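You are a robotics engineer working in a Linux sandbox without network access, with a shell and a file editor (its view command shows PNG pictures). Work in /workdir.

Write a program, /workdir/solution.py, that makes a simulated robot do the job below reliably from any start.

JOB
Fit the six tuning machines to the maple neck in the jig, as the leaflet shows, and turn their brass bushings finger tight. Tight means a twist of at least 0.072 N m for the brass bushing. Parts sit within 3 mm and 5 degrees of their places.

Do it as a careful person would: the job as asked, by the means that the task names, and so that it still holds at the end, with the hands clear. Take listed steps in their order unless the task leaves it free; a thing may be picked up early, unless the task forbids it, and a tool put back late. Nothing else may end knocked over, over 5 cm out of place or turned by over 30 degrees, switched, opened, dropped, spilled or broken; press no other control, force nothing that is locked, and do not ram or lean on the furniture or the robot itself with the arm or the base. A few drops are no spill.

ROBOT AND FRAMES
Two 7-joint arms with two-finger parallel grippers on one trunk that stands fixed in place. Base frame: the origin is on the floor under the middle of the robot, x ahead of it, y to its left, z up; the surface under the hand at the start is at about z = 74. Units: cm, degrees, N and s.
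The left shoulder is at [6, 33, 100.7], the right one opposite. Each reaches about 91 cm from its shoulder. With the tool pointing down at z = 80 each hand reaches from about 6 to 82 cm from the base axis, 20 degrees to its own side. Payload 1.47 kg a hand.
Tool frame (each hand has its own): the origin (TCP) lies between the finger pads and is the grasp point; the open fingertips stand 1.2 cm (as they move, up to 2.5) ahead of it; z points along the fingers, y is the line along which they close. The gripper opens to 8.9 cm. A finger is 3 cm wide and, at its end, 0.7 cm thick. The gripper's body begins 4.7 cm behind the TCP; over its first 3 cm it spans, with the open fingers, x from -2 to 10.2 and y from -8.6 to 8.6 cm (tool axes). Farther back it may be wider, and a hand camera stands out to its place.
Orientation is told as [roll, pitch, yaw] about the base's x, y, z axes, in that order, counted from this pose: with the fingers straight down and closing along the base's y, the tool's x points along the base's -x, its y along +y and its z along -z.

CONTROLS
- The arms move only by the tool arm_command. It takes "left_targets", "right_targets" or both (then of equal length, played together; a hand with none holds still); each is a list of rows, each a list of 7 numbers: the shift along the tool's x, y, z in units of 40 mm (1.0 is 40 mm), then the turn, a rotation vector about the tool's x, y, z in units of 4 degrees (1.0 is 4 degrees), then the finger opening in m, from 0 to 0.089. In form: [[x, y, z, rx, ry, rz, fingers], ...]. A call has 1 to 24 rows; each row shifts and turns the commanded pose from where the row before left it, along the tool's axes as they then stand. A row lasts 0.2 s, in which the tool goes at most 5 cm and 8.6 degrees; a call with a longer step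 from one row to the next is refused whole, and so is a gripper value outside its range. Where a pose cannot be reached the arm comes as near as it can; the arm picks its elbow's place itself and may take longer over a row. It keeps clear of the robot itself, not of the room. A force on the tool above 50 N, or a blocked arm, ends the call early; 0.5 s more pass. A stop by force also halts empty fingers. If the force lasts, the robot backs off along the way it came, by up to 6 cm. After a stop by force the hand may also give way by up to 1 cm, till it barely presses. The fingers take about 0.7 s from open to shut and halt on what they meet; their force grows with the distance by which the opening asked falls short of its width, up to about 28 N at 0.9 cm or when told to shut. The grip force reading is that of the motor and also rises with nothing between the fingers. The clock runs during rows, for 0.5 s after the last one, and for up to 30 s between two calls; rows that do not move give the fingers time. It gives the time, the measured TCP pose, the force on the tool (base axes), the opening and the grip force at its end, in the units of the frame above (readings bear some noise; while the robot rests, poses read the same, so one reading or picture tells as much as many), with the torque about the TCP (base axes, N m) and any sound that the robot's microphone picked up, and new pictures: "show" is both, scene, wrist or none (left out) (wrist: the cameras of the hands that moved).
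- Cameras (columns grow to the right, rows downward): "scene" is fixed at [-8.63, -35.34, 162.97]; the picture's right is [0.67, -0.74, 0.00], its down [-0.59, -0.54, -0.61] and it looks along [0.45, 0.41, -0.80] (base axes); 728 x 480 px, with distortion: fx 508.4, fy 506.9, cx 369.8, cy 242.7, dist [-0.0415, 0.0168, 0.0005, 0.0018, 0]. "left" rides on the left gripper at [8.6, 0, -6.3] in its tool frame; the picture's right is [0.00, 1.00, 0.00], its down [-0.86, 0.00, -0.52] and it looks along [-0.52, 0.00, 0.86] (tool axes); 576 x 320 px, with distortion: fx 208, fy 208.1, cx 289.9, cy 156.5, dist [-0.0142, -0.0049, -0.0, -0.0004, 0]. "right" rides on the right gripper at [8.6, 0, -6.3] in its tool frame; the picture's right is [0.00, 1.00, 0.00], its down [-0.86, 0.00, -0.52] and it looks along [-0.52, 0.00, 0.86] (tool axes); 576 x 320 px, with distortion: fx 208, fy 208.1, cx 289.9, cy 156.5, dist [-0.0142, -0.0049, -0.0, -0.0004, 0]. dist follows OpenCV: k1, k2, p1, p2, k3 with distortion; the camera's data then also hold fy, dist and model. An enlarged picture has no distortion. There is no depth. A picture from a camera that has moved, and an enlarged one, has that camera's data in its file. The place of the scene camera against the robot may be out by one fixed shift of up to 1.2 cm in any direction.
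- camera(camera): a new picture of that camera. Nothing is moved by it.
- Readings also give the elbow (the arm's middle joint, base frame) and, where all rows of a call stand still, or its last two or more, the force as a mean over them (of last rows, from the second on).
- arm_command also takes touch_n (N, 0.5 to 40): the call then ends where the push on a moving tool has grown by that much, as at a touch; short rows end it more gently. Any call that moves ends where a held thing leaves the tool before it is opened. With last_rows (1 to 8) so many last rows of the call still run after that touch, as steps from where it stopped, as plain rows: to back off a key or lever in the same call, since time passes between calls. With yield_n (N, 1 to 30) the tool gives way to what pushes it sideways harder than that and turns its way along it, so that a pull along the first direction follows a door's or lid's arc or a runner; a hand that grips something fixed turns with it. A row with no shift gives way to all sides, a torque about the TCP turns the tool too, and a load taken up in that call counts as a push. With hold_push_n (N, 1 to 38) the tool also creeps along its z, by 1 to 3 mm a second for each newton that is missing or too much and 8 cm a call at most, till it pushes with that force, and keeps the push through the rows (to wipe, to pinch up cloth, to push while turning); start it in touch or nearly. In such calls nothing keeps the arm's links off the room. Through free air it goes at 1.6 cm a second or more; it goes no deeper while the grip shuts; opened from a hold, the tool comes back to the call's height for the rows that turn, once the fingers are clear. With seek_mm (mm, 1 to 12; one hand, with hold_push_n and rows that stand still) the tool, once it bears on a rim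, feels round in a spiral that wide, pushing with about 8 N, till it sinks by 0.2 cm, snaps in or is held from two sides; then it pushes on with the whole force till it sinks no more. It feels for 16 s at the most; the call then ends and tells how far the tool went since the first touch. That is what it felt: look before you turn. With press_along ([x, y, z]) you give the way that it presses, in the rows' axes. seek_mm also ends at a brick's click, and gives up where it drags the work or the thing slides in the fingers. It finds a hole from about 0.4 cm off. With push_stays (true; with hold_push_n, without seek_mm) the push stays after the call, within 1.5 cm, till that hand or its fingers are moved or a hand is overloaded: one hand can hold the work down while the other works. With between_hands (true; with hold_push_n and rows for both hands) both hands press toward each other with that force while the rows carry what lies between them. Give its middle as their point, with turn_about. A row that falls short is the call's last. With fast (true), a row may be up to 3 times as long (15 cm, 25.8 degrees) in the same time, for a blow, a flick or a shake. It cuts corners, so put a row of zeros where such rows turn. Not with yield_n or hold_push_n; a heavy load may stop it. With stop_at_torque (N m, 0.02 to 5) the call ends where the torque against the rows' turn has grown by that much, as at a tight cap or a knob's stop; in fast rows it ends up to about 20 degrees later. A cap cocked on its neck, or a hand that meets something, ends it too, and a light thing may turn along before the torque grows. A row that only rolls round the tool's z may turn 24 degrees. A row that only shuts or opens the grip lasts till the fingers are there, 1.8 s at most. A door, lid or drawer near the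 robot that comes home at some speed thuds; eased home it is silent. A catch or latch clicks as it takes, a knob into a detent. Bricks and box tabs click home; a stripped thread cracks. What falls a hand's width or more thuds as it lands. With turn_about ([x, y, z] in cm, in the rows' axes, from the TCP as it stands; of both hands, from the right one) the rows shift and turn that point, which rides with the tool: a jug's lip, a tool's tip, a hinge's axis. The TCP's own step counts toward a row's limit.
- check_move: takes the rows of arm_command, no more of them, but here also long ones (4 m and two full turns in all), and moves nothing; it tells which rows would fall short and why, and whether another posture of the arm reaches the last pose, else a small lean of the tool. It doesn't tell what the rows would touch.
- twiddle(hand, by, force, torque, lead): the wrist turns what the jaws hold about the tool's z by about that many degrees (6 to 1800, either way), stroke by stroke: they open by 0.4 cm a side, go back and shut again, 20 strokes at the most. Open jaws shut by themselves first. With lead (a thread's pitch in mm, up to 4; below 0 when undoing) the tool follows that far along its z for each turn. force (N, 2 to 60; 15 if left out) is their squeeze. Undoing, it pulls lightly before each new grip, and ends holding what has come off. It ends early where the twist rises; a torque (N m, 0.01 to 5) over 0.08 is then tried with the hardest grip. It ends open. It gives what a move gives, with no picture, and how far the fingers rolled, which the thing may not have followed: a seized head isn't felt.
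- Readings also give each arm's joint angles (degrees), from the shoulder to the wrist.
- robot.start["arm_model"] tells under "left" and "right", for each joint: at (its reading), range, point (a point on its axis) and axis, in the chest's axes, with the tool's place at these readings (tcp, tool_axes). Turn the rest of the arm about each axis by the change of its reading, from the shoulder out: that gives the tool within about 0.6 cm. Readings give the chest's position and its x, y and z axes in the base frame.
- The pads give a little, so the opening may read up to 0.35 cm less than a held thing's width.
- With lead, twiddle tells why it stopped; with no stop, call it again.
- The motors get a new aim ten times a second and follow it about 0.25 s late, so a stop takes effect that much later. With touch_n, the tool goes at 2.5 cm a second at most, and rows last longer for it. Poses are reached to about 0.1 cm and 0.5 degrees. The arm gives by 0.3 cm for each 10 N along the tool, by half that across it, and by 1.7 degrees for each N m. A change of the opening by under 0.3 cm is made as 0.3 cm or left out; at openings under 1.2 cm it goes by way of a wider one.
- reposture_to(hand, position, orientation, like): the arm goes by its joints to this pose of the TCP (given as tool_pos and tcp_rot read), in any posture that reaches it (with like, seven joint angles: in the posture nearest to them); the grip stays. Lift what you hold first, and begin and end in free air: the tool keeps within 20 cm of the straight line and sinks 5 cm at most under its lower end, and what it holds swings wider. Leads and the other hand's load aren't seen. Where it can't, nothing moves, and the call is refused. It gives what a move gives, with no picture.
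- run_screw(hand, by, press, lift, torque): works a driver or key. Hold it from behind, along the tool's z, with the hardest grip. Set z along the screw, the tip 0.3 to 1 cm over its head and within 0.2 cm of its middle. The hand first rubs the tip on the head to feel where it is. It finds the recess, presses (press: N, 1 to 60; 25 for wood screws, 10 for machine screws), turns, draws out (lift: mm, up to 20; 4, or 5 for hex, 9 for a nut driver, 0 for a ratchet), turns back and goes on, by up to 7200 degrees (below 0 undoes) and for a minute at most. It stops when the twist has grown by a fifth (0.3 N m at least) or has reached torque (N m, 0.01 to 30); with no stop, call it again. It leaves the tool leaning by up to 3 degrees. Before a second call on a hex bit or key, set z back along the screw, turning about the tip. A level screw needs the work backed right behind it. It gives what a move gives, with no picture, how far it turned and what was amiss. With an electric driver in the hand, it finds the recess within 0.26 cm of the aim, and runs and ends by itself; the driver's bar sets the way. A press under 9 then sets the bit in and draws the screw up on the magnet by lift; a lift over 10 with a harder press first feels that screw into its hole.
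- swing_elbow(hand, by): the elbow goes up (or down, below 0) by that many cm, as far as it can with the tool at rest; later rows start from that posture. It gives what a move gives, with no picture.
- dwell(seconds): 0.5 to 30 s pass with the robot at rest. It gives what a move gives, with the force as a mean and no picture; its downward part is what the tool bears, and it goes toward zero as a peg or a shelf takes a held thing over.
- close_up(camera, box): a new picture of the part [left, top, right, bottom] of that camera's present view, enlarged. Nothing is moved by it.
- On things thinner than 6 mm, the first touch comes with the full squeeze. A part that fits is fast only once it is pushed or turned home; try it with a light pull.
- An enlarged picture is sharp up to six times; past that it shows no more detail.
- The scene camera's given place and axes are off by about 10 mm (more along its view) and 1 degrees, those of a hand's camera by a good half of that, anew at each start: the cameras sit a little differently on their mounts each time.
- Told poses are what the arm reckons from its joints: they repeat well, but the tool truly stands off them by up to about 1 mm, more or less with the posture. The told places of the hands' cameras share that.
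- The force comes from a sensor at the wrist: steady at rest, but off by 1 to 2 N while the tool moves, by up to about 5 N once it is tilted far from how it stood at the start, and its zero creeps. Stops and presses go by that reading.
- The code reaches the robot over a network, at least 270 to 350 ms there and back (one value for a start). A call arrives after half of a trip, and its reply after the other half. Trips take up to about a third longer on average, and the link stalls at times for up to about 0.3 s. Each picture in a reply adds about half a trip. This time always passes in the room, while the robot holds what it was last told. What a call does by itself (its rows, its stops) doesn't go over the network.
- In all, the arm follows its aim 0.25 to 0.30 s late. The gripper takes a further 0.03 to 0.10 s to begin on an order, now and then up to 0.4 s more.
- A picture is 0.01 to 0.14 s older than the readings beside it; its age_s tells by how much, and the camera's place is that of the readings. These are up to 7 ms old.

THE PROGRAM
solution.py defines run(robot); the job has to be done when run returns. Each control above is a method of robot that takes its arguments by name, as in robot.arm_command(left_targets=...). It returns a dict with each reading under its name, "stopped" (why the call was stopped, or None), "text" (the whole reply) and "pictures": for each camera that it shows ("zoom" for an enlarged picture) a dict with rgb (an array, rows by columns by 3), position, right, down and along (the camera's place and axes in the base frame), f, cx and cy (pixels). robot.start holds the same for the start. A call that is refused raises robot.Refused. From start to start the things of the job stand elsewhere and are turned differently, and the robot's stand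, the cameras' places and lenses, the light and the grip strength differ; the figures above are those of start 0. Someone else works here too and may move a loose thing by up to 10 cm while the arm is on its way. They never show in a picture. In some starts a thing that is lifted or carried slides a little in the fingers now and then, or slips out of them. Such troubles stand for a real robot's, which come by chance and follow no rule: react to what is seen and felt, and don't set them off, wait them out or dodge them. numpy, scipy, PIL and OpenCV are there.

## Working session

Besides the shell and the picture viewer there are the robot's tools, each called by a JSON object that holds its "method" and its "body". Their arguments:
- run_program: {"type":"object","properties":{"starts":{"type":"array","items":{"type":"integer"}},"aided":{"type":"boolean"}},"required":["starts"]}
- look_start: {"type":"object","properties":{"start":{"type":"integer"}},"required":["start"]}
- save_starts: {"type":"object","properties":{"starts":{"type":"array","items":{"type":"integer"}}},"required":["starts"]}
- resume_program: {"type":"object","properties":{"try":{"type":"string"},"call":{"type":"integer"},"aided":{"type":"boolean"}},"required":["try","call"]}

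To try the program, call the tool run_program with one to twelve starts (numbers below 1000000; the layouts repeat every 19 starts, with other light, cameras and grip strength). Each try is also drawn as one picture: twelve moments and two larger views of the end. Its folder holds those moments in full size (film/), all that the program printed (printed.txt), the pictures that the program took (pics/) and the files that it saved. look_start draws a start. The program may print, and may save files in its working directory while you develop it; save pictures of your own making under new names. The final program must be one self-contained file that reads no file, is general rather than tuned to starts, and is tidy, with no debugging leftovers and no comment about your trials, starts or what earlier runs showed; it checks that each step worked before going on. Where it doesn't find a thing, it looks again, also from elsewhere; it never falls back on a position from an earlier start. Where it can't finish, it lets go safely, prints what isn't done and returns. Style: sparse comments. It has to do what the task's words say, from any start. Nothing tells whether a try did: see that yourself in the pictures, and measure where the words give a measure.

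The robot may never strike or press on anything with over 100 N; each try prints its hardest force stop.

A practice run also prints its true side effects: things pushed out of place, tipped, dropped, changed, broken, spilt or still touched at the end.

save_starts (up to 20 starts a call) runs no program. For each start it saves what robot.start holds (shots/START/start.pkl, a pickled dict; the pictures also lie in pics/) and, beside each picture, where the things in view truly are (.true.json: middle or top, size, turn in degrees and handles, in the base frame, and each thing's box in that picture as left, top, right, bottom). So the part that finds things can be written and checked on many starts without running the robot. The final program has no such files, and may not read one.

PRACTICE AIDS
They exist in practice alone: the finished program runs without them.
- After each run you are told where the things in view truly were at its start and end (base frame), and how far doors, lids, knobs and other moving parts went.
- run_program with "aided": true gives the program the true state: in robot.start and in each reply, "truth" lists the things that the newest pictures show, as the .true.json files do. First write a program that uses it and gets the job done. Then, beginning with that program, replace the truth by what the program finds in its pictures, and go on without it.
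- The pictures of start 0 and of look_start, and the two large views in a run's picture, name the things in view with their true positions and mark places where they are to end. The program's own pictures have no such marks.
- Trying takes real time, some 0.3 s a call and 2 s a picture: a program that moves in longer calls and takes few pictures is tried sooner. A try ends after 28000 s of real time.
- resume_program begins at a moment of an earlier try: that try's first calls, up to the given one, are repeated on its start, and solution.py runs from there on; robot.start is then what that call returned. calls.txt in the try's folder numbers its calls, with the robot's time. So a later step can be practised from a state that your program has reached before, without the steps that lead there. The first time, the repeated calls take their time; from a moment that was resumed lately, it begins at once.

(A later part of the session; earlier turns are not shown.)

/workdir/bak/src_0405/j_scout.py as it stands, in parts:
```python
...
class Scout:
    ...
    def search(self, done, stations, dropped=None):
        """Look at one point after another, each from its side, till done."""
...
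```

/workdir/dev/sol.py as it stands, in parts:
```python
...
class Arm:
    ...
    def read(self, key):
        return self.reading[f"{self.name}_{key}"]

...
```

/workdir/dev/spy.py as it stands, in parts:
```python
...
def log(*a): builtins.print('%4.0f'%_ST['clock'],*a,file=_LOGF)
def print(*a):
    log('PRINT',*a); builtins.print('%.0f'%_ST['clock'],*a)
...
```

{"method": "run_program", "body": {"starts": [314,322,312,315,316,317,318,319,320,323,326,332]}}

```text
start 314: the program ran to its end; ended at 1506 s after 690 calls; force stops 0; side effects: none; picture: runs/040_start314/film.png
truly, at the start (base frame, cm): maple neck middle [38.5, 19.6, 75.4], turned -90.0 degrees; tuning machine middle [46.4, 10.9, 75.9], turned 174.0 degrees; tuning machine middle [35.3, -35.1, 75.9], turned -106.0 degrees; tuning machine middle [52.8, -23.6, 75.9], turned -70.0 degrees; tuning machine middle [67.7, -19.7, 75.9], turned -109.0 degrees; tuning machine middle [46.5, -27.6, 75.9], turned 174.0 degrees; tuning machine middle [68.0, -33.3, 75.9], turned 83.0 degrees; brass bushing middle [31.4, -22.5, 74.7], turned 124.0 degrees; brass bushing middle [47.1, -17.8, 74.7], turned 87.0 degrees; brass bushing middle [64.3, -14.0, 74.7], turned 135.0 degrees; brass bushing middle [51.6, -32.5, 74.7], turned 119.0 degrees; brass bushing middle [31.3, 3.2, 74.7], turned 77.0 degrees; brass bushing middle [49.3, -12.9, 74.7], turned -47.0 degrees; small peg board middle [38.5, -21.0, 74.9], turned -90.0 degrees; leaflet middle [73.5, 11.3, 87.3], turned -88.0 degrees
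truly, at the end (base frame, cm): maple neck middle [53.5, 19.6, 79.0], turned -90.0 degrees; tuning machine middle [49.9, -5.4, 78.3], turned 88.0 degrees; tuning machine middle [49.9, -1.5, 78.3], turned 88.0 degrees; tuning machine middle [57.1, 1.7, 78.3], turned -91.0 degrees; tuning machine middle [57.1, -2.1, 78.3], turned -91.0 degrees; tuning machine middle [57.1, -5.9, 78.3], turned -91.0 degrees; tuning machine middle [49.9, 2.3, 78.3], turned 87.0 degrees; brass bushing middle [51.4, 2.0, 78.9], turned 106.0 degrees; brass bushing middle [55.6, -1.8, 78.9], turned 77.0 degrees; brass bushing middle [51.4, -5.6, 78.9], turned 122.0 degrees; brass bushing middle [51.4, -1.8, 78.9], turned 121.0 degrees; brass bushing middle [55.6, -5.6, 78.9], turned 16.0 degrees; brass bushing middle [55.6, 2.0, 78.9], turned -55.0 degrees; small peg board middle [38.5, -21.0, 74.9], turned -90.0 degrees
clock 1506 real 1636

start 322: the program ran to its end; ended at 1629 s after 757 calls; force stops 0; side effects: none; picture: runs/040_start322/film.png
truly, at the start (base frame, cm): maple neck middle [35.5, 22.3, 75.4], turned 81.0 degrees; tuning machine middle [48.2, -15.1, 75.9], turned -99.0 degrees; tuning machine middle [58.1, -33.4, 75.9], turned -23.0 degrees; tuning machine middle [65.9, -16.6, 75.9], turned -1.0 degrees; tuning machine middle [55.1, -25.5, 75.9], turned -177.0 degrees; tuning machine middle [48.9, -38.7, 75.9], turned -124.0 degrees; tuning machine middle [45.3, -28.5, 75.9], turned 40.0 degrees; brass bushing middle [39.2, -30.6, 74.7], turned 82.0 degrees; brass bushing middle [47.7, -22.7, 74.7], turned -176.0 degrees; brass bushing middle [40.2, -12.0, 74.7], turned -92.0 degrees; brass bushing middle [35.9, -25.6, 74.7], turned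 -25.0 degrees; brass bushing middle [32.3, -12.1, 75.7], turned 169.0 degrees; brass bushing middle [62.0, -17.5, 74.7], turned -117.0 degrees; leaflet middle [66.7, 11.0, 87.3], turned -85.0 degrees; small peg board middle [32.3, -15.2, 74.9], turned -103.0 degrees
truly, at the end (base frame, cm): maple neck middle [48.5, 19.6, 79.0], turned -90.0 degrees; tuning machine middle [52.1, 1.7, 78.3], turned -93.0 degrees; tuning machine middle [44.9, -1.6, 78.3], turned 89.0 degrees; tuning machine middle [52.1, -2.1, 78.3], turned -91.0 degrees; tuning machine middle [52.1, -5.9, 78.3], turned -91.0 degrees; tuning machine middle [44.9, -5.4, 78.3], turned 90.0 degrees; tuning machine middle [44.9, 2.2, 78.3], turned 89.0 degrees; brass bushing middle [50.6, -5.6, 78.9], turned 76.0 degrees; brass bushing middle [50.6, -1.8, 78.9], turned 177.0 degrees; brass bushing middle [46.4, 2.0, 78.9], turned -106.0 degrees; brass bushing middle [46.4, -5.7, 78.9], turned -29.0 degrees; brass bushing middle [46.4, -1.8, 78.9], turned 138.0 degrees; brass bushing middle [50.6, 2.0, 78.9], turned -115.0 degrees; small peg board middle [32.3, -15.2, 74.9], turned -103.0 degrees; leaflet middle [66.7, 11.0, 87.3], turned -85.0 degrees
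1251 a bushing has moved; trying again
clock 1629 real 1784

start 312: the program ran to its end; ended at 1325 s after 632 calls; force stops 0; side effects: none; picture: runs/040_start312/film.png
truly, at the start (base frame, cm): maple neck middle [32.6, 39.8, 75.4], turned -85.0 degrees; tuning machine middle [50.6, 0.5, 75.9], turned 163.0 degrees; tuning machine middle [34.1, 4.3, 75.9], turned -93.0 degrees; tuning machine middle [55.2, -19.5, 75.9], turned 113.0 degrees; tuning machine middle [64.1, -2.9, 75.9], turned -168.0 degrees; tuning machine middle [38.0, -21.8, 75.9], turned -118.0 degrees; tuning machine middle [29.1, -19.3, 75.9], turned 27.0 degrees; brass bushing middle [44.7, -14.0, 74.7], turned 69.0 degrees; brass bushing middle [50.7, -10.2, 74.7], turned -156.0 degrees; brass bushing middle [43.4, -4.1, 74.7], turned 2.0 degrees; brass bushing middle [40.1, 7.5, 74.7], turned 33.0 degrees; brass bushing middle [48.4, -17.0, 74.7], turned -97.0 degrees; brass bushing middle [53.9, -5.1, 74.7], turned 69.0 degrees; leaflet middle [68.6, 28.1, 87.3], turned -89.0 degrees; small peg board middle [33.5, -6.0, 74.9], turned -90.0 degrees
truly, at the end (base frame, cm): maple neck middle [48.5, 34.7, 79.0], turned -90.0 degrees; tuning machine middle [52.1, 16.7, 78.3], turned -91.0 degrees; tuning machine middle [52.1, 12.9, 78.3], turned -93.0 degrees; tuning machine middle [44.9, 17.3, 78.3], turned 87.0 degrees; tuning machine middle [52.1, 9.1, 78.3], turned -92.0 degrees; tuning machine middle [44.9, 13.5, 78.3], turned 87.0 degrees; tuning machine middle [44.9, 9.7, 78.3], turned 89.0 degrees; brass bushing middle [46.4, 17.0, 78.9], turned 56.0 degrees; brass bushing middle [50.6, 9.4, 78.9], turned -167.0 degrees; brass bushing middle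 [50.6, 17.0, 78.9], turned -12.0 degrees; brass bushing middle [46.4, 9.4, 78.9], turned -2.0 degrees; brass bushing middle [46.4, 13.2, 78.9], turned -102.0 degrees; brass bushing middle [50.6, 13.2, 78.9], turned 58.0 degrees; small peg board middle [33.5, -6.0, 74.9], turned -90.0 degrees; leaflet middle [68.6, 28.1, 87.3], turned -89.0 degrees
clock 1324 real 1511

start 315: the program ran to its end; ended at 1562 s after 737 calls; force stops 0; side effects: none; picture: runs/040_start315/film.png
truly, at the start (base frame, cm): maple neck middle [35.4, 29.3, 75.4], turned -100.0 degrees; tuning machine middle [39.9, -38.0, 75.9], turned -120.0 degrees; tuning machine middle [32.8, -37.2, 75.9], turned -79.0 degrees; tuning machine middle [53.2, -19.8, 75.9], turned 4.0 degrees; tuning machine middle [54.6, -29.3, 75.9], turned -92.0 degrees; tuning machine middle [47.0, -28.0, 75.9], turned -137.0 degrees; tuning machine middle [47.3, -19.3, 75.9], turned -144.0 degrees; brass bushing middle [45.8, -14.2, 74.7], turned -90.0 degrees; brass bushing middle [58.7, -22.2, 74.7], turned -170.0 degrees; brass bushing middle [28.5, -10.0, 74.7], turned 163.0 degrees; brass bushing middle [40.7, -22.7, 74.7], turned 1.0 degrees; brass bushing middle [35.3, -4.5, 74.7], turned -99.0 degrees; brass bushing middle [41.5, -18.1, 74.7], turned -43.0 degrees; small peg board middle [33.5, -21.0, 74.9], turned -90.0 degrees; leaflet middle [68.1, 8.4, 87.3], turned -91.0 degrees
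truly, at the end (base frame, cm): maple neck middle [48.5, 19.7, 79.0], turned -90.0 degrees; tuning machine middle [44.9, -1.6, 78.3], turned 89.0 degrees; tuning machine middle [44.9, -5.3, 78.3], turned 87.0 degrees; tuning machine middle [52.1, -2.1, 78.3], turned -91.0 degrees; tuning machine middle [44.9, 2.2, 78.3], turned 90.0 degrees; tuning machine middle [52.1, -5.9, 78.3], turned -92.0 degrees; tuning machine middle [52.1, 1.7, 78.3], turned -91.0 degrees; brass bushing middle [50.6, 2.0, 78.9], turned -102.0 degrees; brass bushing middle [46.4, -1.8, 78.9], turned -176.0 degrees; brass bushing middle [50.6, -5.6, 78.9], turned 120.0 degrees; brass bushing middle [46.4, -5.6, 78.9], turned -133.0 degrees; brass bushing middle [46.4, 2.0, 78.9], turned -134.0 degrees; brass bushing middle [50.6, -1.8, 78.9], turned -57.0 degrees; small peg board middle [33.5, -21.0, 74.9], turned -90.0 degrees; leaflet middle [68.1, 8.4, 87.3], turned -91.0 degrees
887 the bushing does not sit in the fingers as it should; trying again
905 a bushing is not where it was; trying again
1393 a bushing would not stand upright; trying again
clock 1561 real 1661

start 316: the program ran to its end; ended at 1347 s after 642 calls; force stops 0; side effects: none; picture: runs/040_start316/film.png
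truly, at the start (base frame, cm): maple neck middle [43.0, 22.9, 75.4], turned -85.0 degrees; tuning machine middle [52.6, -13.4, 75.9], turned -118.0 degrees; tuning machine middle [61.8, -27.8, 75.9], turned -156.0 degrees; tuning machine middle [52.2, -22.5, 75.9], turned 11.0 degrees; tuning machine middle [79.3, -17.8, 75.9], turned 117.0 degrees; tuning machine middle [47.9, -38.2, 75.9], turned -149.0 degrees; tuning machine middle [65.1, -39.9, 75.9], turned -157.0 degrees; brass bushing middle [68.4, -24.3, 74.7], turned 20.0 degrees; brass bushing middle [54.4, -40.2, 74.7], turned 92.0 degrees; brass bushing middle [42.1, -10.7, 74.7], turned 132.0 degrees; brass bushing middle [38.1, -10.7, 74.7], turned -6.0 degrees; brass bushing middle [70.6, -16.5, 74.7], turned -80.0 degrees; brass bushing middle [67.9, -30.4, 74.7], turned 33.0 degrees; small peg board middle [43.5, -21.0, 74.9], turned -90.0 degrees
truly, at the end (base frame, cm): maple neck middle [58.5, 19.7, 79.0], turned -90.0 degrees; tuning machine middle [62.1, 1.7, 78.3], turned -93.0 degrees; tuning machine middle [62.1, -5.9, 78.3], turned -93.0 degrees; tuning machine middle [62.1, -2.1, 78.3], turned -92.0 degrees; tuning machine middle [54.9, 2.3, 78.3], turned 89.0 degrees; tuning machine middle [54.9, -1.5, 78.3], turned 87.0 degrees; tuning machine middle [54.9, -5.3, 78.3], turned 88.0 degrees; brass bushing middle [60.6, -5.6, 78.9], turned 16.0 degrees; brass bushing middle [56.4, -1.8, 78.9], turned 104.0 degrees; brass bushing middle [60.6, 2.0, 78.9], turned 103.0 degrees; brass bushing middle [60.6, -1.8, 78.9], turned -45.0 degrees; brass bushing middle [56.4, -5.6, 78.9], turned -89.0 degrees; brass bushing middle [56.4, 2.0, 78.9], turned 44.0 degrees; small peg board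 middle [43.5, -21.0, 74.9], turned -90.0 degrees
clock 1347 real 1553

start 317: the program ran to its end; ended at 1515 s after 682 calls; force stops 0; side effects: none; picture: runs/040_start317/film.png
truly, at the start (base frame, cm): maple neck middle [40.9, 30.5, 75.4], turned -97.0 degrees; tuning machine middle [37.3, -2.4, 75.9], turned 96.0 degrees; tuning machine middle [72.3, -18.2, 75.9], turned 150.0 degrees; tuning machine middle [74.0, -30.2, 75.9], turned 19.0 degrees; tuning machine middle [49.7, -9.9, 75.9], turned -98.0 degrees; tuning machine middle [44.2, -37.0, 75.9], turned -177.0 degrees; tuning machine middle [59.8, -31.6, 75.9], turned 159.0 degrees; brass bushing middle [52.7, -17.4, 74.7], turned -42.0 degrees; brass bushing middle [56.8, -6.8, 74.7], turned -174.0 degrees; brass bushing middle [44.8, -2.5, 74.7], turned -54.0 degrees; brass bushing middle [38.6, -31.0, 74.7], turned -138.0 degrees; brass bushing middle [62.7, -8.7, 74.7], turned 115.0 degrees; brass bushing middle [37.6, -25.2, 74.7], turned 104.0 degrees; leaflet middle [74.4, 16.1, 87.3], turned -92.0 degrees; small peg board middle [38.5, -16.0, 74.9], turned -90.0 degrees
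truly, at the end (base frame, cm): maple neck middle [53.5, 24.7, 79.0], turned -90.0 degrees; tuning machine middle [57.1, 2.9, 78.3], turned -92.0 degrees; tuning machine middle [57.1, -0.9, 78.3], turned -92.0 degrees; tuning machine middle [49.9, 3.5, 78.3], turned 87.0 degrees; tuning machine middle [57.1, 6.7, 78.3], turned -92.0 degrees; tuning machine middle [49.9, -0.3, 78.3], turned 87.0 degrees; tuning machine middle [49.9, 7.3, 78.3], turned 87.0 degrees; brass bushing middle [51.4, 7.0, 78.9], turned -50.0 degrees; brass bushing middle [55.6, 3.2, 78.9], turned 163.0 degrees; brass bushing middle [55.6, 7.0, 78.9], turned -93.0 degrees; brass bushing middle [51.4, -0.6, 78.9], turned -143.0 degrees; brass bushing middle [55.6, -0.6, 78.9], turned 91.0 degrees; brass bushing middle [51.4, 3.2, 78.9], turned 105.0 degrees; small peg board middle [38.5, -16.0, 74.9], turned -90.0 degrees
376 the tuning machine slipped out of the fingers; trying again
clock 1515 real 1666

start 318: the program ran to its end; ended at 1247 s after 577 calls; force stops 0; side effects: none; picture: runs/040_start318/film.png
truly, at the start (base frame, cm): maple neck middle [36.2, 36.2, 75.4], turned -90.0 degrees; tuning machine middle [38.6, 1.4, 75.9], turned -80.0 degrees; tuning machine middle [77.7, -15.6, 75.9], turned -91.0 degrees; tuning machine middle [66.8, -11.5, 75.9], turned 96.0 degrees; tuning machine middle [49.8, -5.5, 75.9], turned 106.0 degrees; tuning machine middle [42.6, -28.4, 75.9], turned 144.0 degrees; tuning machine middle [45.9, -13.4, 75.9], turned -2.0 degrees; brass bushing middle [51.3, -15.2, 74.7], turned -6.0 degrees; brass bushing middle [59.4, -4.3, 74.7], turned 51.0 degrees; brass bushing middle [49.8, -0.1, 74.7], turned 131.0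 degrees; brass bushing middle [57.9, -12.4, 74.7], turned 36.0 degrees; brass bushing middle [55.9, -8.4, 74.7], turned -109.0 degrees; brass bushing middle [55.9, -24.0, 74.7], turned -130.0 degrees; small peg board middle [38.5, -11.0, 74.9], turned -90.0 degrees; leaflet middle [73.0, 13.7, 87.3], turned -89.0 degrees
truly, at the end (base frame, cm): maple neck middle [53.5, 29.6, 79.0], turned -90.0 degrees; tuning machine middle [57.1, 7.9, 78.3], turned -92.0 degrees; tuning machine middle [49.9, 8.5, 78.3], turned 89.0 degrees; tuning machine middle [49.9, 12.3, 78.3], turned 88.0 degrees; tuning machine middle [57.1, 11.7, 78.3], turned -90.0 degrees; tuning machine middle [49.9, 4.7, 78.3], turned 88.0 degrees; tuning machine middle [57.1, 4.1, 78.3], turned -91.0 degrees; brass bushing middle [51.4, 8.2, 78.9], turned -11.0 degrees; brass bushing middle [55.6, 8.2, 78.9], turned 30.0 degrees; brass bushing middle [55.6, 12.0, 78.9], turned 110.0 degrees; brass bushing middle [51.4, 12.0, 78.9], turned 31.0 degrees; brass bushing middle [55.6, 4.4, 78.9], turned -135.0 degrees; brass bushing middle [51.4, 4.4, 78.9], turned -133.0 degrees; small peg board middle [38.5, -11.0, 74.9], turned -90.0 degrees
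clock 1247 real 1390

start 319: the program ran to its end; ended at 1333 s after 610 calls; force stops 0; side effects: none; picture: runs/040_start319/film.png
truly, at the start (base frame, cm): maple neck middle [34.2, 29.9, 75.4], turned -90.0 degrees; tuning machine middle [48.7, -26.8, 75.9], turned 166.0 degrees; tuning machine middle [31.9, -6.8, 75.9], turned 147.0 degrees; tuning machine middle [62.6, -15.2, 75.9], turned -137.0 degrees; tuning machine middle [39.0, -7.2, 75.9], turned 96.0 degrees; tuning machine middle [56.6, -23.3, 75.9], turned 17.0 degrees; tuning machine middle [48.7, -13.2, 75.9], turned -76.0 degrees; brass bushing middle [41.3, -22.9, 74.7], turned -70.0 degrees; brass bushing middle [44.2, -28.9, 74.7], turned 145.0 degrees; brass bushing middle [53.8, -6.9, 74.7], turned -13.0 degrees; brass bushing middle [30.2, -19.6, 75.7], turned -105.0 degrees; brass bushing middle [33.4, -15.3, 75.7], turned -25.0 degrees; brass bushing middle [45.5, -6.6, 74.7], turned -160.0 degrees; small peg board middle [33.1, -20.7, 74.9], turned -80.0 degrees; leaflet middle [67.1, 11.9, 87.3], turned -87.0 degrees
truly, at the end (base frame, cm): maple neck middle [48.5, 24.6, 79.0], turned -90.0 degrees; tuning machine middle [44.9, -0.3, 78.3], turned 87.0 degrees; tuning machine middle [52.1, -0.9, 78.3], turned -91.0 degrees; tuning machine middle [44.9, 7.3, 78.3], turned 87.0 degrees; tuning machine middle [52.1, 6.7, 78.3], turned -92.0 degrees; tuning machine middle [44.9, 3.5, 78.3], turned 87.0 degrees; tuning machine middle [52.1, 2.9, 78.3], turned -90.0 degrees; brass bushing middle [46.4, 7.0, 78.9], turned -78.0 degrees; brass bushing middle [46.4, -0.6, 78.9], turned 171.0 degrees; brass bushing middle [50.6, 3.2, 78.9], turned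 -27.0 degrees; brass bushing middle [46.4, 3.2, 78.9], turned -117.0 degrees; brass bushing middle [50.6, -0.6, 78.9], turned -46.0 degrees; brass bushing middle [50.6, 7.0, 78.9], turned 147.0 degrees; small peg board middle [33.1, -20.7, 74.9], turned -80.0 degrees; leaflet middle [67.1, 11.9, 87.3], turned -87.0 degrees
362 the tuning machine slipped out of the fingers; trying again
clock 1333 real 1576

start 320: the program ran to its end; ended at 1323 s after 587 calls; force stops 0; side effects: none; picture: runs/040_start320/film.png
truly, at the start (base frame, cm): maple neck middle [33.8, 19.1, 75.4], turned -90.0 degrees; tuning machine middle [62.8, -21.3, 75.9], turned 136.0 degrees; tuning machine middle [41.1, -40.7, 75.9], turned 142.0 degrees; tuning machine middle [53.3, -17.3, 75.9], turned 176.0 degrees; tuning machine middle [68.4, -14.7, 75.9], turned 118.0 degrees; tuning machine middle [51.9, -35.5, 75.9], turned 104.0 degrees; tuning machine middle [44.7, -22.0, 75.9], turned 94.0 degrees; brass bushing middle [50.1, -10.2, 74.7], turned 138.0 degrees; brass bushing middle [52.4, -29.1, 74.7], turned 54.0 degrees; brass bushing middle [26.7, -2.7, 74.7], turned -118.0 degrees; brass bushing middle [32.6, -27.2, 75.7], turned -95.0 degrees; brass bushing middle [40.2, 15.3, 74.7], turned -88.0 degrees; brass bushing middle [43.4, -14.2, 74.7], turned 50.0 degrees; small peg board middle [34.1, -21.3, 74.9], turned -110.0 degrees; leaflet middle [68.6, 11.1, 87.3], turned -92.0 degrees
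truly, at the end (base frame, cm): maple neck middle [48.5, 19.6, 79.0], turned -90.0 degrees; tuning machine middle [44.9, 2.3, 78.3], turned 87.0 degrees; tuning machine middle [44.9, -5.4, 78.3], turned 89.0 degrees; tuning machine middle [52.1, 1.7, 78.3], turned -91.0 degrees; tuning machine middle [52.1, -5.9, 78.3], turned -90.0 degrees; tuning machine middle [44.9, -1.5, 78.3], turned 88.0 degrees; tuning machine middle [52.1, -2.1, 78.3], turned -91.0 degrees; brass bushing middle [50.6, 2.0, 78.9], turned 121.0 degrees; brass bushing middle [46.4, -1.8, 78.9], turned 60.0 degrees; brass bushing middle [46.4, 2.0, 78.9], turned -171.0 degrees; brass bushing middle [46.4, -5.6, 78.9], turned -107.0 degrees; brass bushing middle [50.6, -5.6, 78.9], turned -132.0 degrees; brass bushing middle [50.6, -1.8, 78.9], turned 33.0 degrees; small peg board middle [34.1, -21.3, 74.9], turned -110.0 degrees; leaflet middle [68.6, 11.1, 87.3], turned -92.0 degrees
clock 1322 real 1510

start 323: the program ran to its end; ended at 1262 s after 571 calls; force stops 0; side effects: none; picture: runs/040_start323/film.png
truly, at the start (base frame, cm): maple neck middle [30.7, 23.9, 75.4], turned -93.0 degrees; tuning machine middle [38.6, -10.4, 75.9], turned 80.0 degrees; tuning machine middle [23.8, -32.4, 75.9], turned 95.0 degrees; tuning machine middle [66.8, -18.4, 75.9], turned 140.0 degrees; tuning machine middle [54.3, -31.7, 75.9], turned -34.0 degrees; tuning machine middle [57.4, -8.9, 75.9], turned 169.0 degrees; tuning machine middle [50.5, -15.1, 75.9], turned 114.0 degrees; brass bushing middle [42.7, -33.1, 74.7], turned 171.0 degrees; brass bushing middle [41.7, -16.6, 74.7], turned -98.0 degrees; brass bushing middle [22.4, -4.9, 74.7], turned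 -60.0 degrees; brass bushing middle [42.1, -27.1, 74.7], turned 109.0 degrees; brass bushing middle [23.0, 13.6, 74.7], turned 94.0 degrees; brass bushing middle [42.1, -20.3, 74.7], turned -83.0 degrees; leaflet middle [63.5, 23.2, 87.3], turned -88.0 degrees; small peg board middle [28.5, -16.0, 74.9], turned -90.0 degrees
truly, at the end (base frame, cm): maple neck middle [43.5, 24.7, 79.0], turned -90.0 degrees; tuning machine middle [47.1, 6.7, 78.3], turned -92.0 degrees; tuning machine middle [39.9, -0.3, 78.3], turned 87.0 degrees; tuning machine middle [39.9, 7.3, 78.3], turned 87.0 degrees; tuning machine middle [39.9, 3.5, 78.3], turned 87.0 degrees; tuning machine middle [47.1, 2.9, 78.3], turned -92.0 degrees; tuning machine middle [47.1, -0.9, 78.3], turned -91.0 degrees; brass bushing middle [41.4, -0.6, 78.9], turned 174.0 degrees; brass bushing middle [45.6, 7.0, 78.9], turned -102.0 degrees; brass bushing middle [45.6, 3.2, 78.9], turned -100.0 degrees; brass bushing middle [41.4, 3.2, 78.9], turned 121.0 degrees; brass bushing middle [45.6, -0.6, 78.9], turned 30.0 degrees; brass bushing middle [41.4, 7.0, 78.9], turned -92.0 degrees; small peg board middle [28.5, -16.0, 74.9], turned -90.0 degrees; leaflet middle [63.5, 23.2, 87.3], turned -88.0 degrees
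clock 1262 real 1396

start 326: the program ran to its end; ended at 1625 s after 745 calls; force stops 0; side effects: none; picture: runs/040_start326/film.png
truly, at the start (base frame, cm): maple neck middle [52.6, 40.3, 75.4], turned 85.0 degrees; tuning machine middle [66.5, -23.1, 75.9], turned -107.0 degrees; tuning machine middle [49.4, -32.0, 75.9], turned -119.0 degrees; tuning machine middle [76.4, -14.6, 75.9], turned 57.0 degrees; tuning machine middle [77.4, -31.1, 75.9], turned -115.0 degrees; tuning machine middle [63.4, -8.6, 75.9], turned 125.0 degrees; tuning machine middle [85.5, -11.0, 75.9], turned 93.0 degrees; brass bushing middle [50.8, 1.6, 74.7], turned 15.0 degrees; brass bushing middle [55.5, -23.0, 74.6], turned -14.0 degrees; brass bushing middle [42.9, -24.7, 74.7], turned 61.0 degrees; brass bushing middle [44.8, -5.9, 74.7], turned -124.0 degrees; brass bushing middle [57.8, -14.2, 74.7], turned 95.0 degrees; brass bushing middle [57.7, -18.3, 74.7], turned -127.0 degrees; small peg board middle [49.4, -16.5, 74.9], turned -86.0 degrees
truly, at the end (base frame, cm): maple neck middle [63.5, 24.6, 79.0], turned -90.0 degrees; tuning machine middle [67.1, -0.9, 78.3], turned -91.0 degrees; tuning machine middle [59.9, -0.3, 78.3], turned 87.0 degrees; tuning machine middle [67.1, 2.9, 78.3], turned -93.0 degrees; tuning machine middle [59.9, 3.5, 78.3], turned 87.0 degrees; tuning machine middle [67.1, 6.7, 78.3], turned -90.0 degrees; tuning machine middle [59.9, 7.3, 78.3], turned 90.0 degrees; brass bushing middle [65.6, 6.9, 78.9], turned 0.0 degrees; brass bushing middle [61.4, 3.2, 78.9], turned 87.0 degrees; brass bushing middle [61.4, -0.6, 78.9], turned 45.0 degrees; brass bushing middle [65.6, -0.7, 78.9], turned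 -158.0 degrees; brass bushing middle [65.6, 3.2, 78.9], turned 69.0 degrees; brass bushing middle [61.4, 7.0, 78.9], turned -132.0 degrees; small peg board middle [49.4, -16.5, 74.9], turned -86.0 degrees
247 a tuning machine is not where it was; trying again
482 the tuning machine slipped out of the fingers; trying again
520 the tuning machine slipped out of the fingers; trying again
1133 the bushing does not sit in the fingers as it should; trying again
clock 1625 real 1752

start 332: the program ran to its end; ended at 1503 s after 668 calls; force stops 0; side effects: none; picture: runs/040_start332/film.png
truly, at the start (base frame, cm): maple neck middle [27.6, 31.8, 75.4], turned -92.0 degrees; tuning machine middle [38.2, -11.0, 75.9], turned 173.0 degrees; tuning machine middle [36.1, -23.3, 75.9], turned 179.0 degrees; tuning machine middle [42.8, -21.4, 75.9], turned 32.0 degrees; tuning machine middle [42.8, 0.1, 75.9], turned 78.0 degrees; tuning machine middle [49.8, -9.0, 75.9], turned 84.0 degrees; tuning machine middle [50.4, 3.6, 75.9], turned -128.0 degrees; brass bushing middle [36.2, 30.1, 74.7], turned -81.0 degrees; brass bushing middle [66.4, -1.9, 74.7], turned -155.0 degrees; brass bushing middle [56.1, -9.7, 74.7], turned 85.0 degrees; brass bushing middle [52.1, -13.5, 74.7], turned -47.0 degrees; brass bushing middle [36.2, 0.4, 74.7], turned 124.0 degrees; brass bushing middle [42.8, -8.5, 74.7], turned 107.0 degrees; small peg board middle [28.5, -6.0, 74.9], turned -90.0 degrees; leaflet middle [64.5, 23.0, 87.3], turned -90.0 degrees
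truly, at the end (base frame, cm): maple neck middle [43.5, 34.7, 79.0], turned -90.0 degrees; tuning machine middle [39.9, 17.3, 78.3], turned 88.0 degrees; tuning machine middle [39.9, 9.7, 78.3], turned 87.0 degrees; tuning machine middle [39.9, 13.5, 78.3], turned 88.0 degrees; tuning machine middle [47.1, 12.9, 78.3], turned -93.0 degrees; tuning machine middle [47.1, 9.1, 78.3], turned -91.0 degrees; tuning machine middle [47.1, 16.7, 78.3], turned -91.0 degrees; brass bushing middle [45.6, 13.2, 78.9], turned -135.0 degrees; brass bushing middle [41.4, 13.2, 78.9], turned -135.0 degrees; brass bushing middle [41.4, 17.0, 78.9], turned 84.0 degrees; brass bushing middle [41.4, 9.4, 78.9], turned -45.0 degrees; brass bushing middle [45.6, 17.0, 78.9], turned 92.0 degrees; brass bushing middle [45.6, 9.4, 78.9], turned 85.0 degrees; small peg board middle [28.5, -6.0, 74.9], turned -90.0 degrees; leaflet middle [64.5, 23.0, 87.3], turned -90.0 degrees
clock 1503 real 1624
```

```bash
cd /workdir && cat > dev/tw.py <<'EOF'
import re,glob,sys,numpy as np
fin=[]
for f in sorted(glob.glob(f'runs/{sys.argv[1]}_start*/log.txt')):
    L=open(f).read().split('\n'); cur=None; out=[]
    for l in L:
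        if 'STEP fit_bushing' in l: cur=[]; out.append(cur)
        elif 'STEP' in l: cur=None
        elif cur is not None and (' mv ' in l or 'fit sight_bushing' in l): cur.append(l)
    row=[]
    for c in out:
        idx=[j for j,l in enumerate(c) if 'sight_bushing' in l]
        if len(idx)<2: continue
        R=[]
        for l in c[idx[0]:idx[-1]]:
            m=re.search(r'mv . \[(.*?)\] \[(.*?)\].* w ([\d.]+) F (\[.*?\]) M (\[.*?\]) miss',l)
            if m: R.append((float(m[2].split()[0]),float(m[3]),float(m[5].split(',')[2][:-1])))
        R=np.array(R); shut=np.where(R[:,1]<1.6)[0]; last=shut[-1]; first=last
        while R[first-1,1]<1.6: first-=1
        opens=R[(R[:,1]>2)][-6:,2]
        true=np.mean(R[last-1:last+1,2])-np.mean(opens)
        fin.append(true); row.append('%d/%d:%.3f'%(len(R),last-first,true))
    print(f.split('/')[1],*row)
print(len(fin),np.mean(fin),np.std(fin),np.min(fin),np.max(fin))
EOF
python3 dev/tw.py 040; grep -n "STEP\|PRINT\|identify" runs/040_start315/log.txt | awk -F: '$1>520' | cut -c1-150 | tail -50
```

```text
040_start312 35/8:0.108 37/10:0.122 38/11:0.155 38/11:0.128 35/8:0.110 61/12:0.143
040_start314 36/9:0.118 57/8:0.132 37/10:0.117 36/9:0.120 39/12:0.120 38/11:0.102
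040_start315 36/9:0.110 36/9:0.113 38/11:0.128 38/11:0.118 35/8:0.117 36/9:0.123
040_start316 36/9:0.132 38/11:0.125 58/9:0.120 65/18:0.132 38/11:0.125 38/11:0.122
040_start317 36/9:0.142 37/10:0.145 35/8:0.105 36/9:0.127 37/10:0.110 37/10:0.140
040_start318 36/9:0.130 38/11:0.102 35/8:0.103 36/9:0.123 36/9:0.123 34/7:0.113
040_start319 38/11:0.135 34/7:0.138 39/12:0.125 40/11:0.118 40/13:0.107 60/13:0.113
040_start320 38/11:0.157 37/10:0.107 35/8:0.150 38/11:0.145 38/11:0.112 37/10:0.145
040_start322 34/7:0.110 40/13:0.122 38/11:0.112 37/10:0.138 41/14:0.112 35/8:0.127
040_start323 36/9:0.120 38/11:0.120 36/9:0.113 35/8:0.107 35/8:0.115 37/10:0.118
040_start326 37/10:0.140 60/11:0.130 36/9:0.132 43/18:0.107 37/10:0.123 37/10:0.108
040_start332 41/14:0.148 37/10:0.123 37/10:0.113 35/8:0.125 37/10:0.115 35/8:0.105
72 0.12275462962962964 0.013304829840514613 0.10166666666666666 0.15666666666666668
539: 867 STEP fit_bushing (3,) call 428 real 876
544: 874   identify bushing [103, 104] 0.98 [ 40.77 -22.71  74.09] y150.6 t0.4 foot 74.09
558: 887 PRINT the bushing does not sit in the fingers as it should; trying again
564: 898 STEP fit_bushing (3,) call 445 real 905
569: 905   identify bushing [107, 108] 0.12 [ 45.66 -19.41  77.79] y-112.5 t57.1 foot 77.43
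570: 905 PRINT a bushing is not where it was; trying again
571: 905 STEP fit_bushing (3,) call 449 real 919
581: 932   identify bushing [111, 112] 0.80 [40.58 -9.68 75.06] y92.6 t105.5 foot 74.04
590: 949   identify bushing [115, 116] 0.86 [35.33 -4.59 74.1 ] y-127.8 t0.3 foot 74.10
595: 960   identify bushing [117, 118] 0.85 [35.32 -4.55 74.07] y112.8 t0.6 foot 74.06
655:1083 STEP fit_bushing (4,) call 523 real 1121
662:1094   identify bushing [123, 124] 0.99 [ 58.72 -22.3   74.06] y40.6 t0.3 foot 74.06
719:1208 STEP fit_bushing (5,) call 579 real 1280
724:1216   identify bushing [129, 130] 0.76 [40.55 -9.67 75.12] y93.9 t104.0 foot 74.12
739:1250   identify bushing [132, 133] 0.99 [ 44.   -19.68  74.93] y129.6 t99.5 foot 74.00
755:1279   identify bushing [135, 136] 0.92 [ 44.5  -19.62  74.97] y167.2 t100.5 foot 74.02
771:1308   identify bushing [138, 139] 0.97 [ 44.5  -19.61  75.01] y171.0 t100.2 foot 74.07
787:1337   identify bushing [141, 142] 0.93 [ 44.4  -19.57  74.94] y160.6 t99.3 foot 74.01
803:1370   identify bushing [144, 145] 0.94 [ 44.53 -19.69  74.96] y-179.8 t102.1 foot 73.99
815:1393 PRINT a bushing would not stand upright; trying again
818:1396 STEP fit_bushing (5,) call 665 real 1448
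823:1402   identify bushing [147, 148] 0.96 [ 44.78 -19.81  74.47] y-172.1 t70.9 foot 74.01
839:1433   identify bushing [150, 151] 0.98 [ 57.11 -18.49  74.04] y148.7 t0.3 foot 74.04
```

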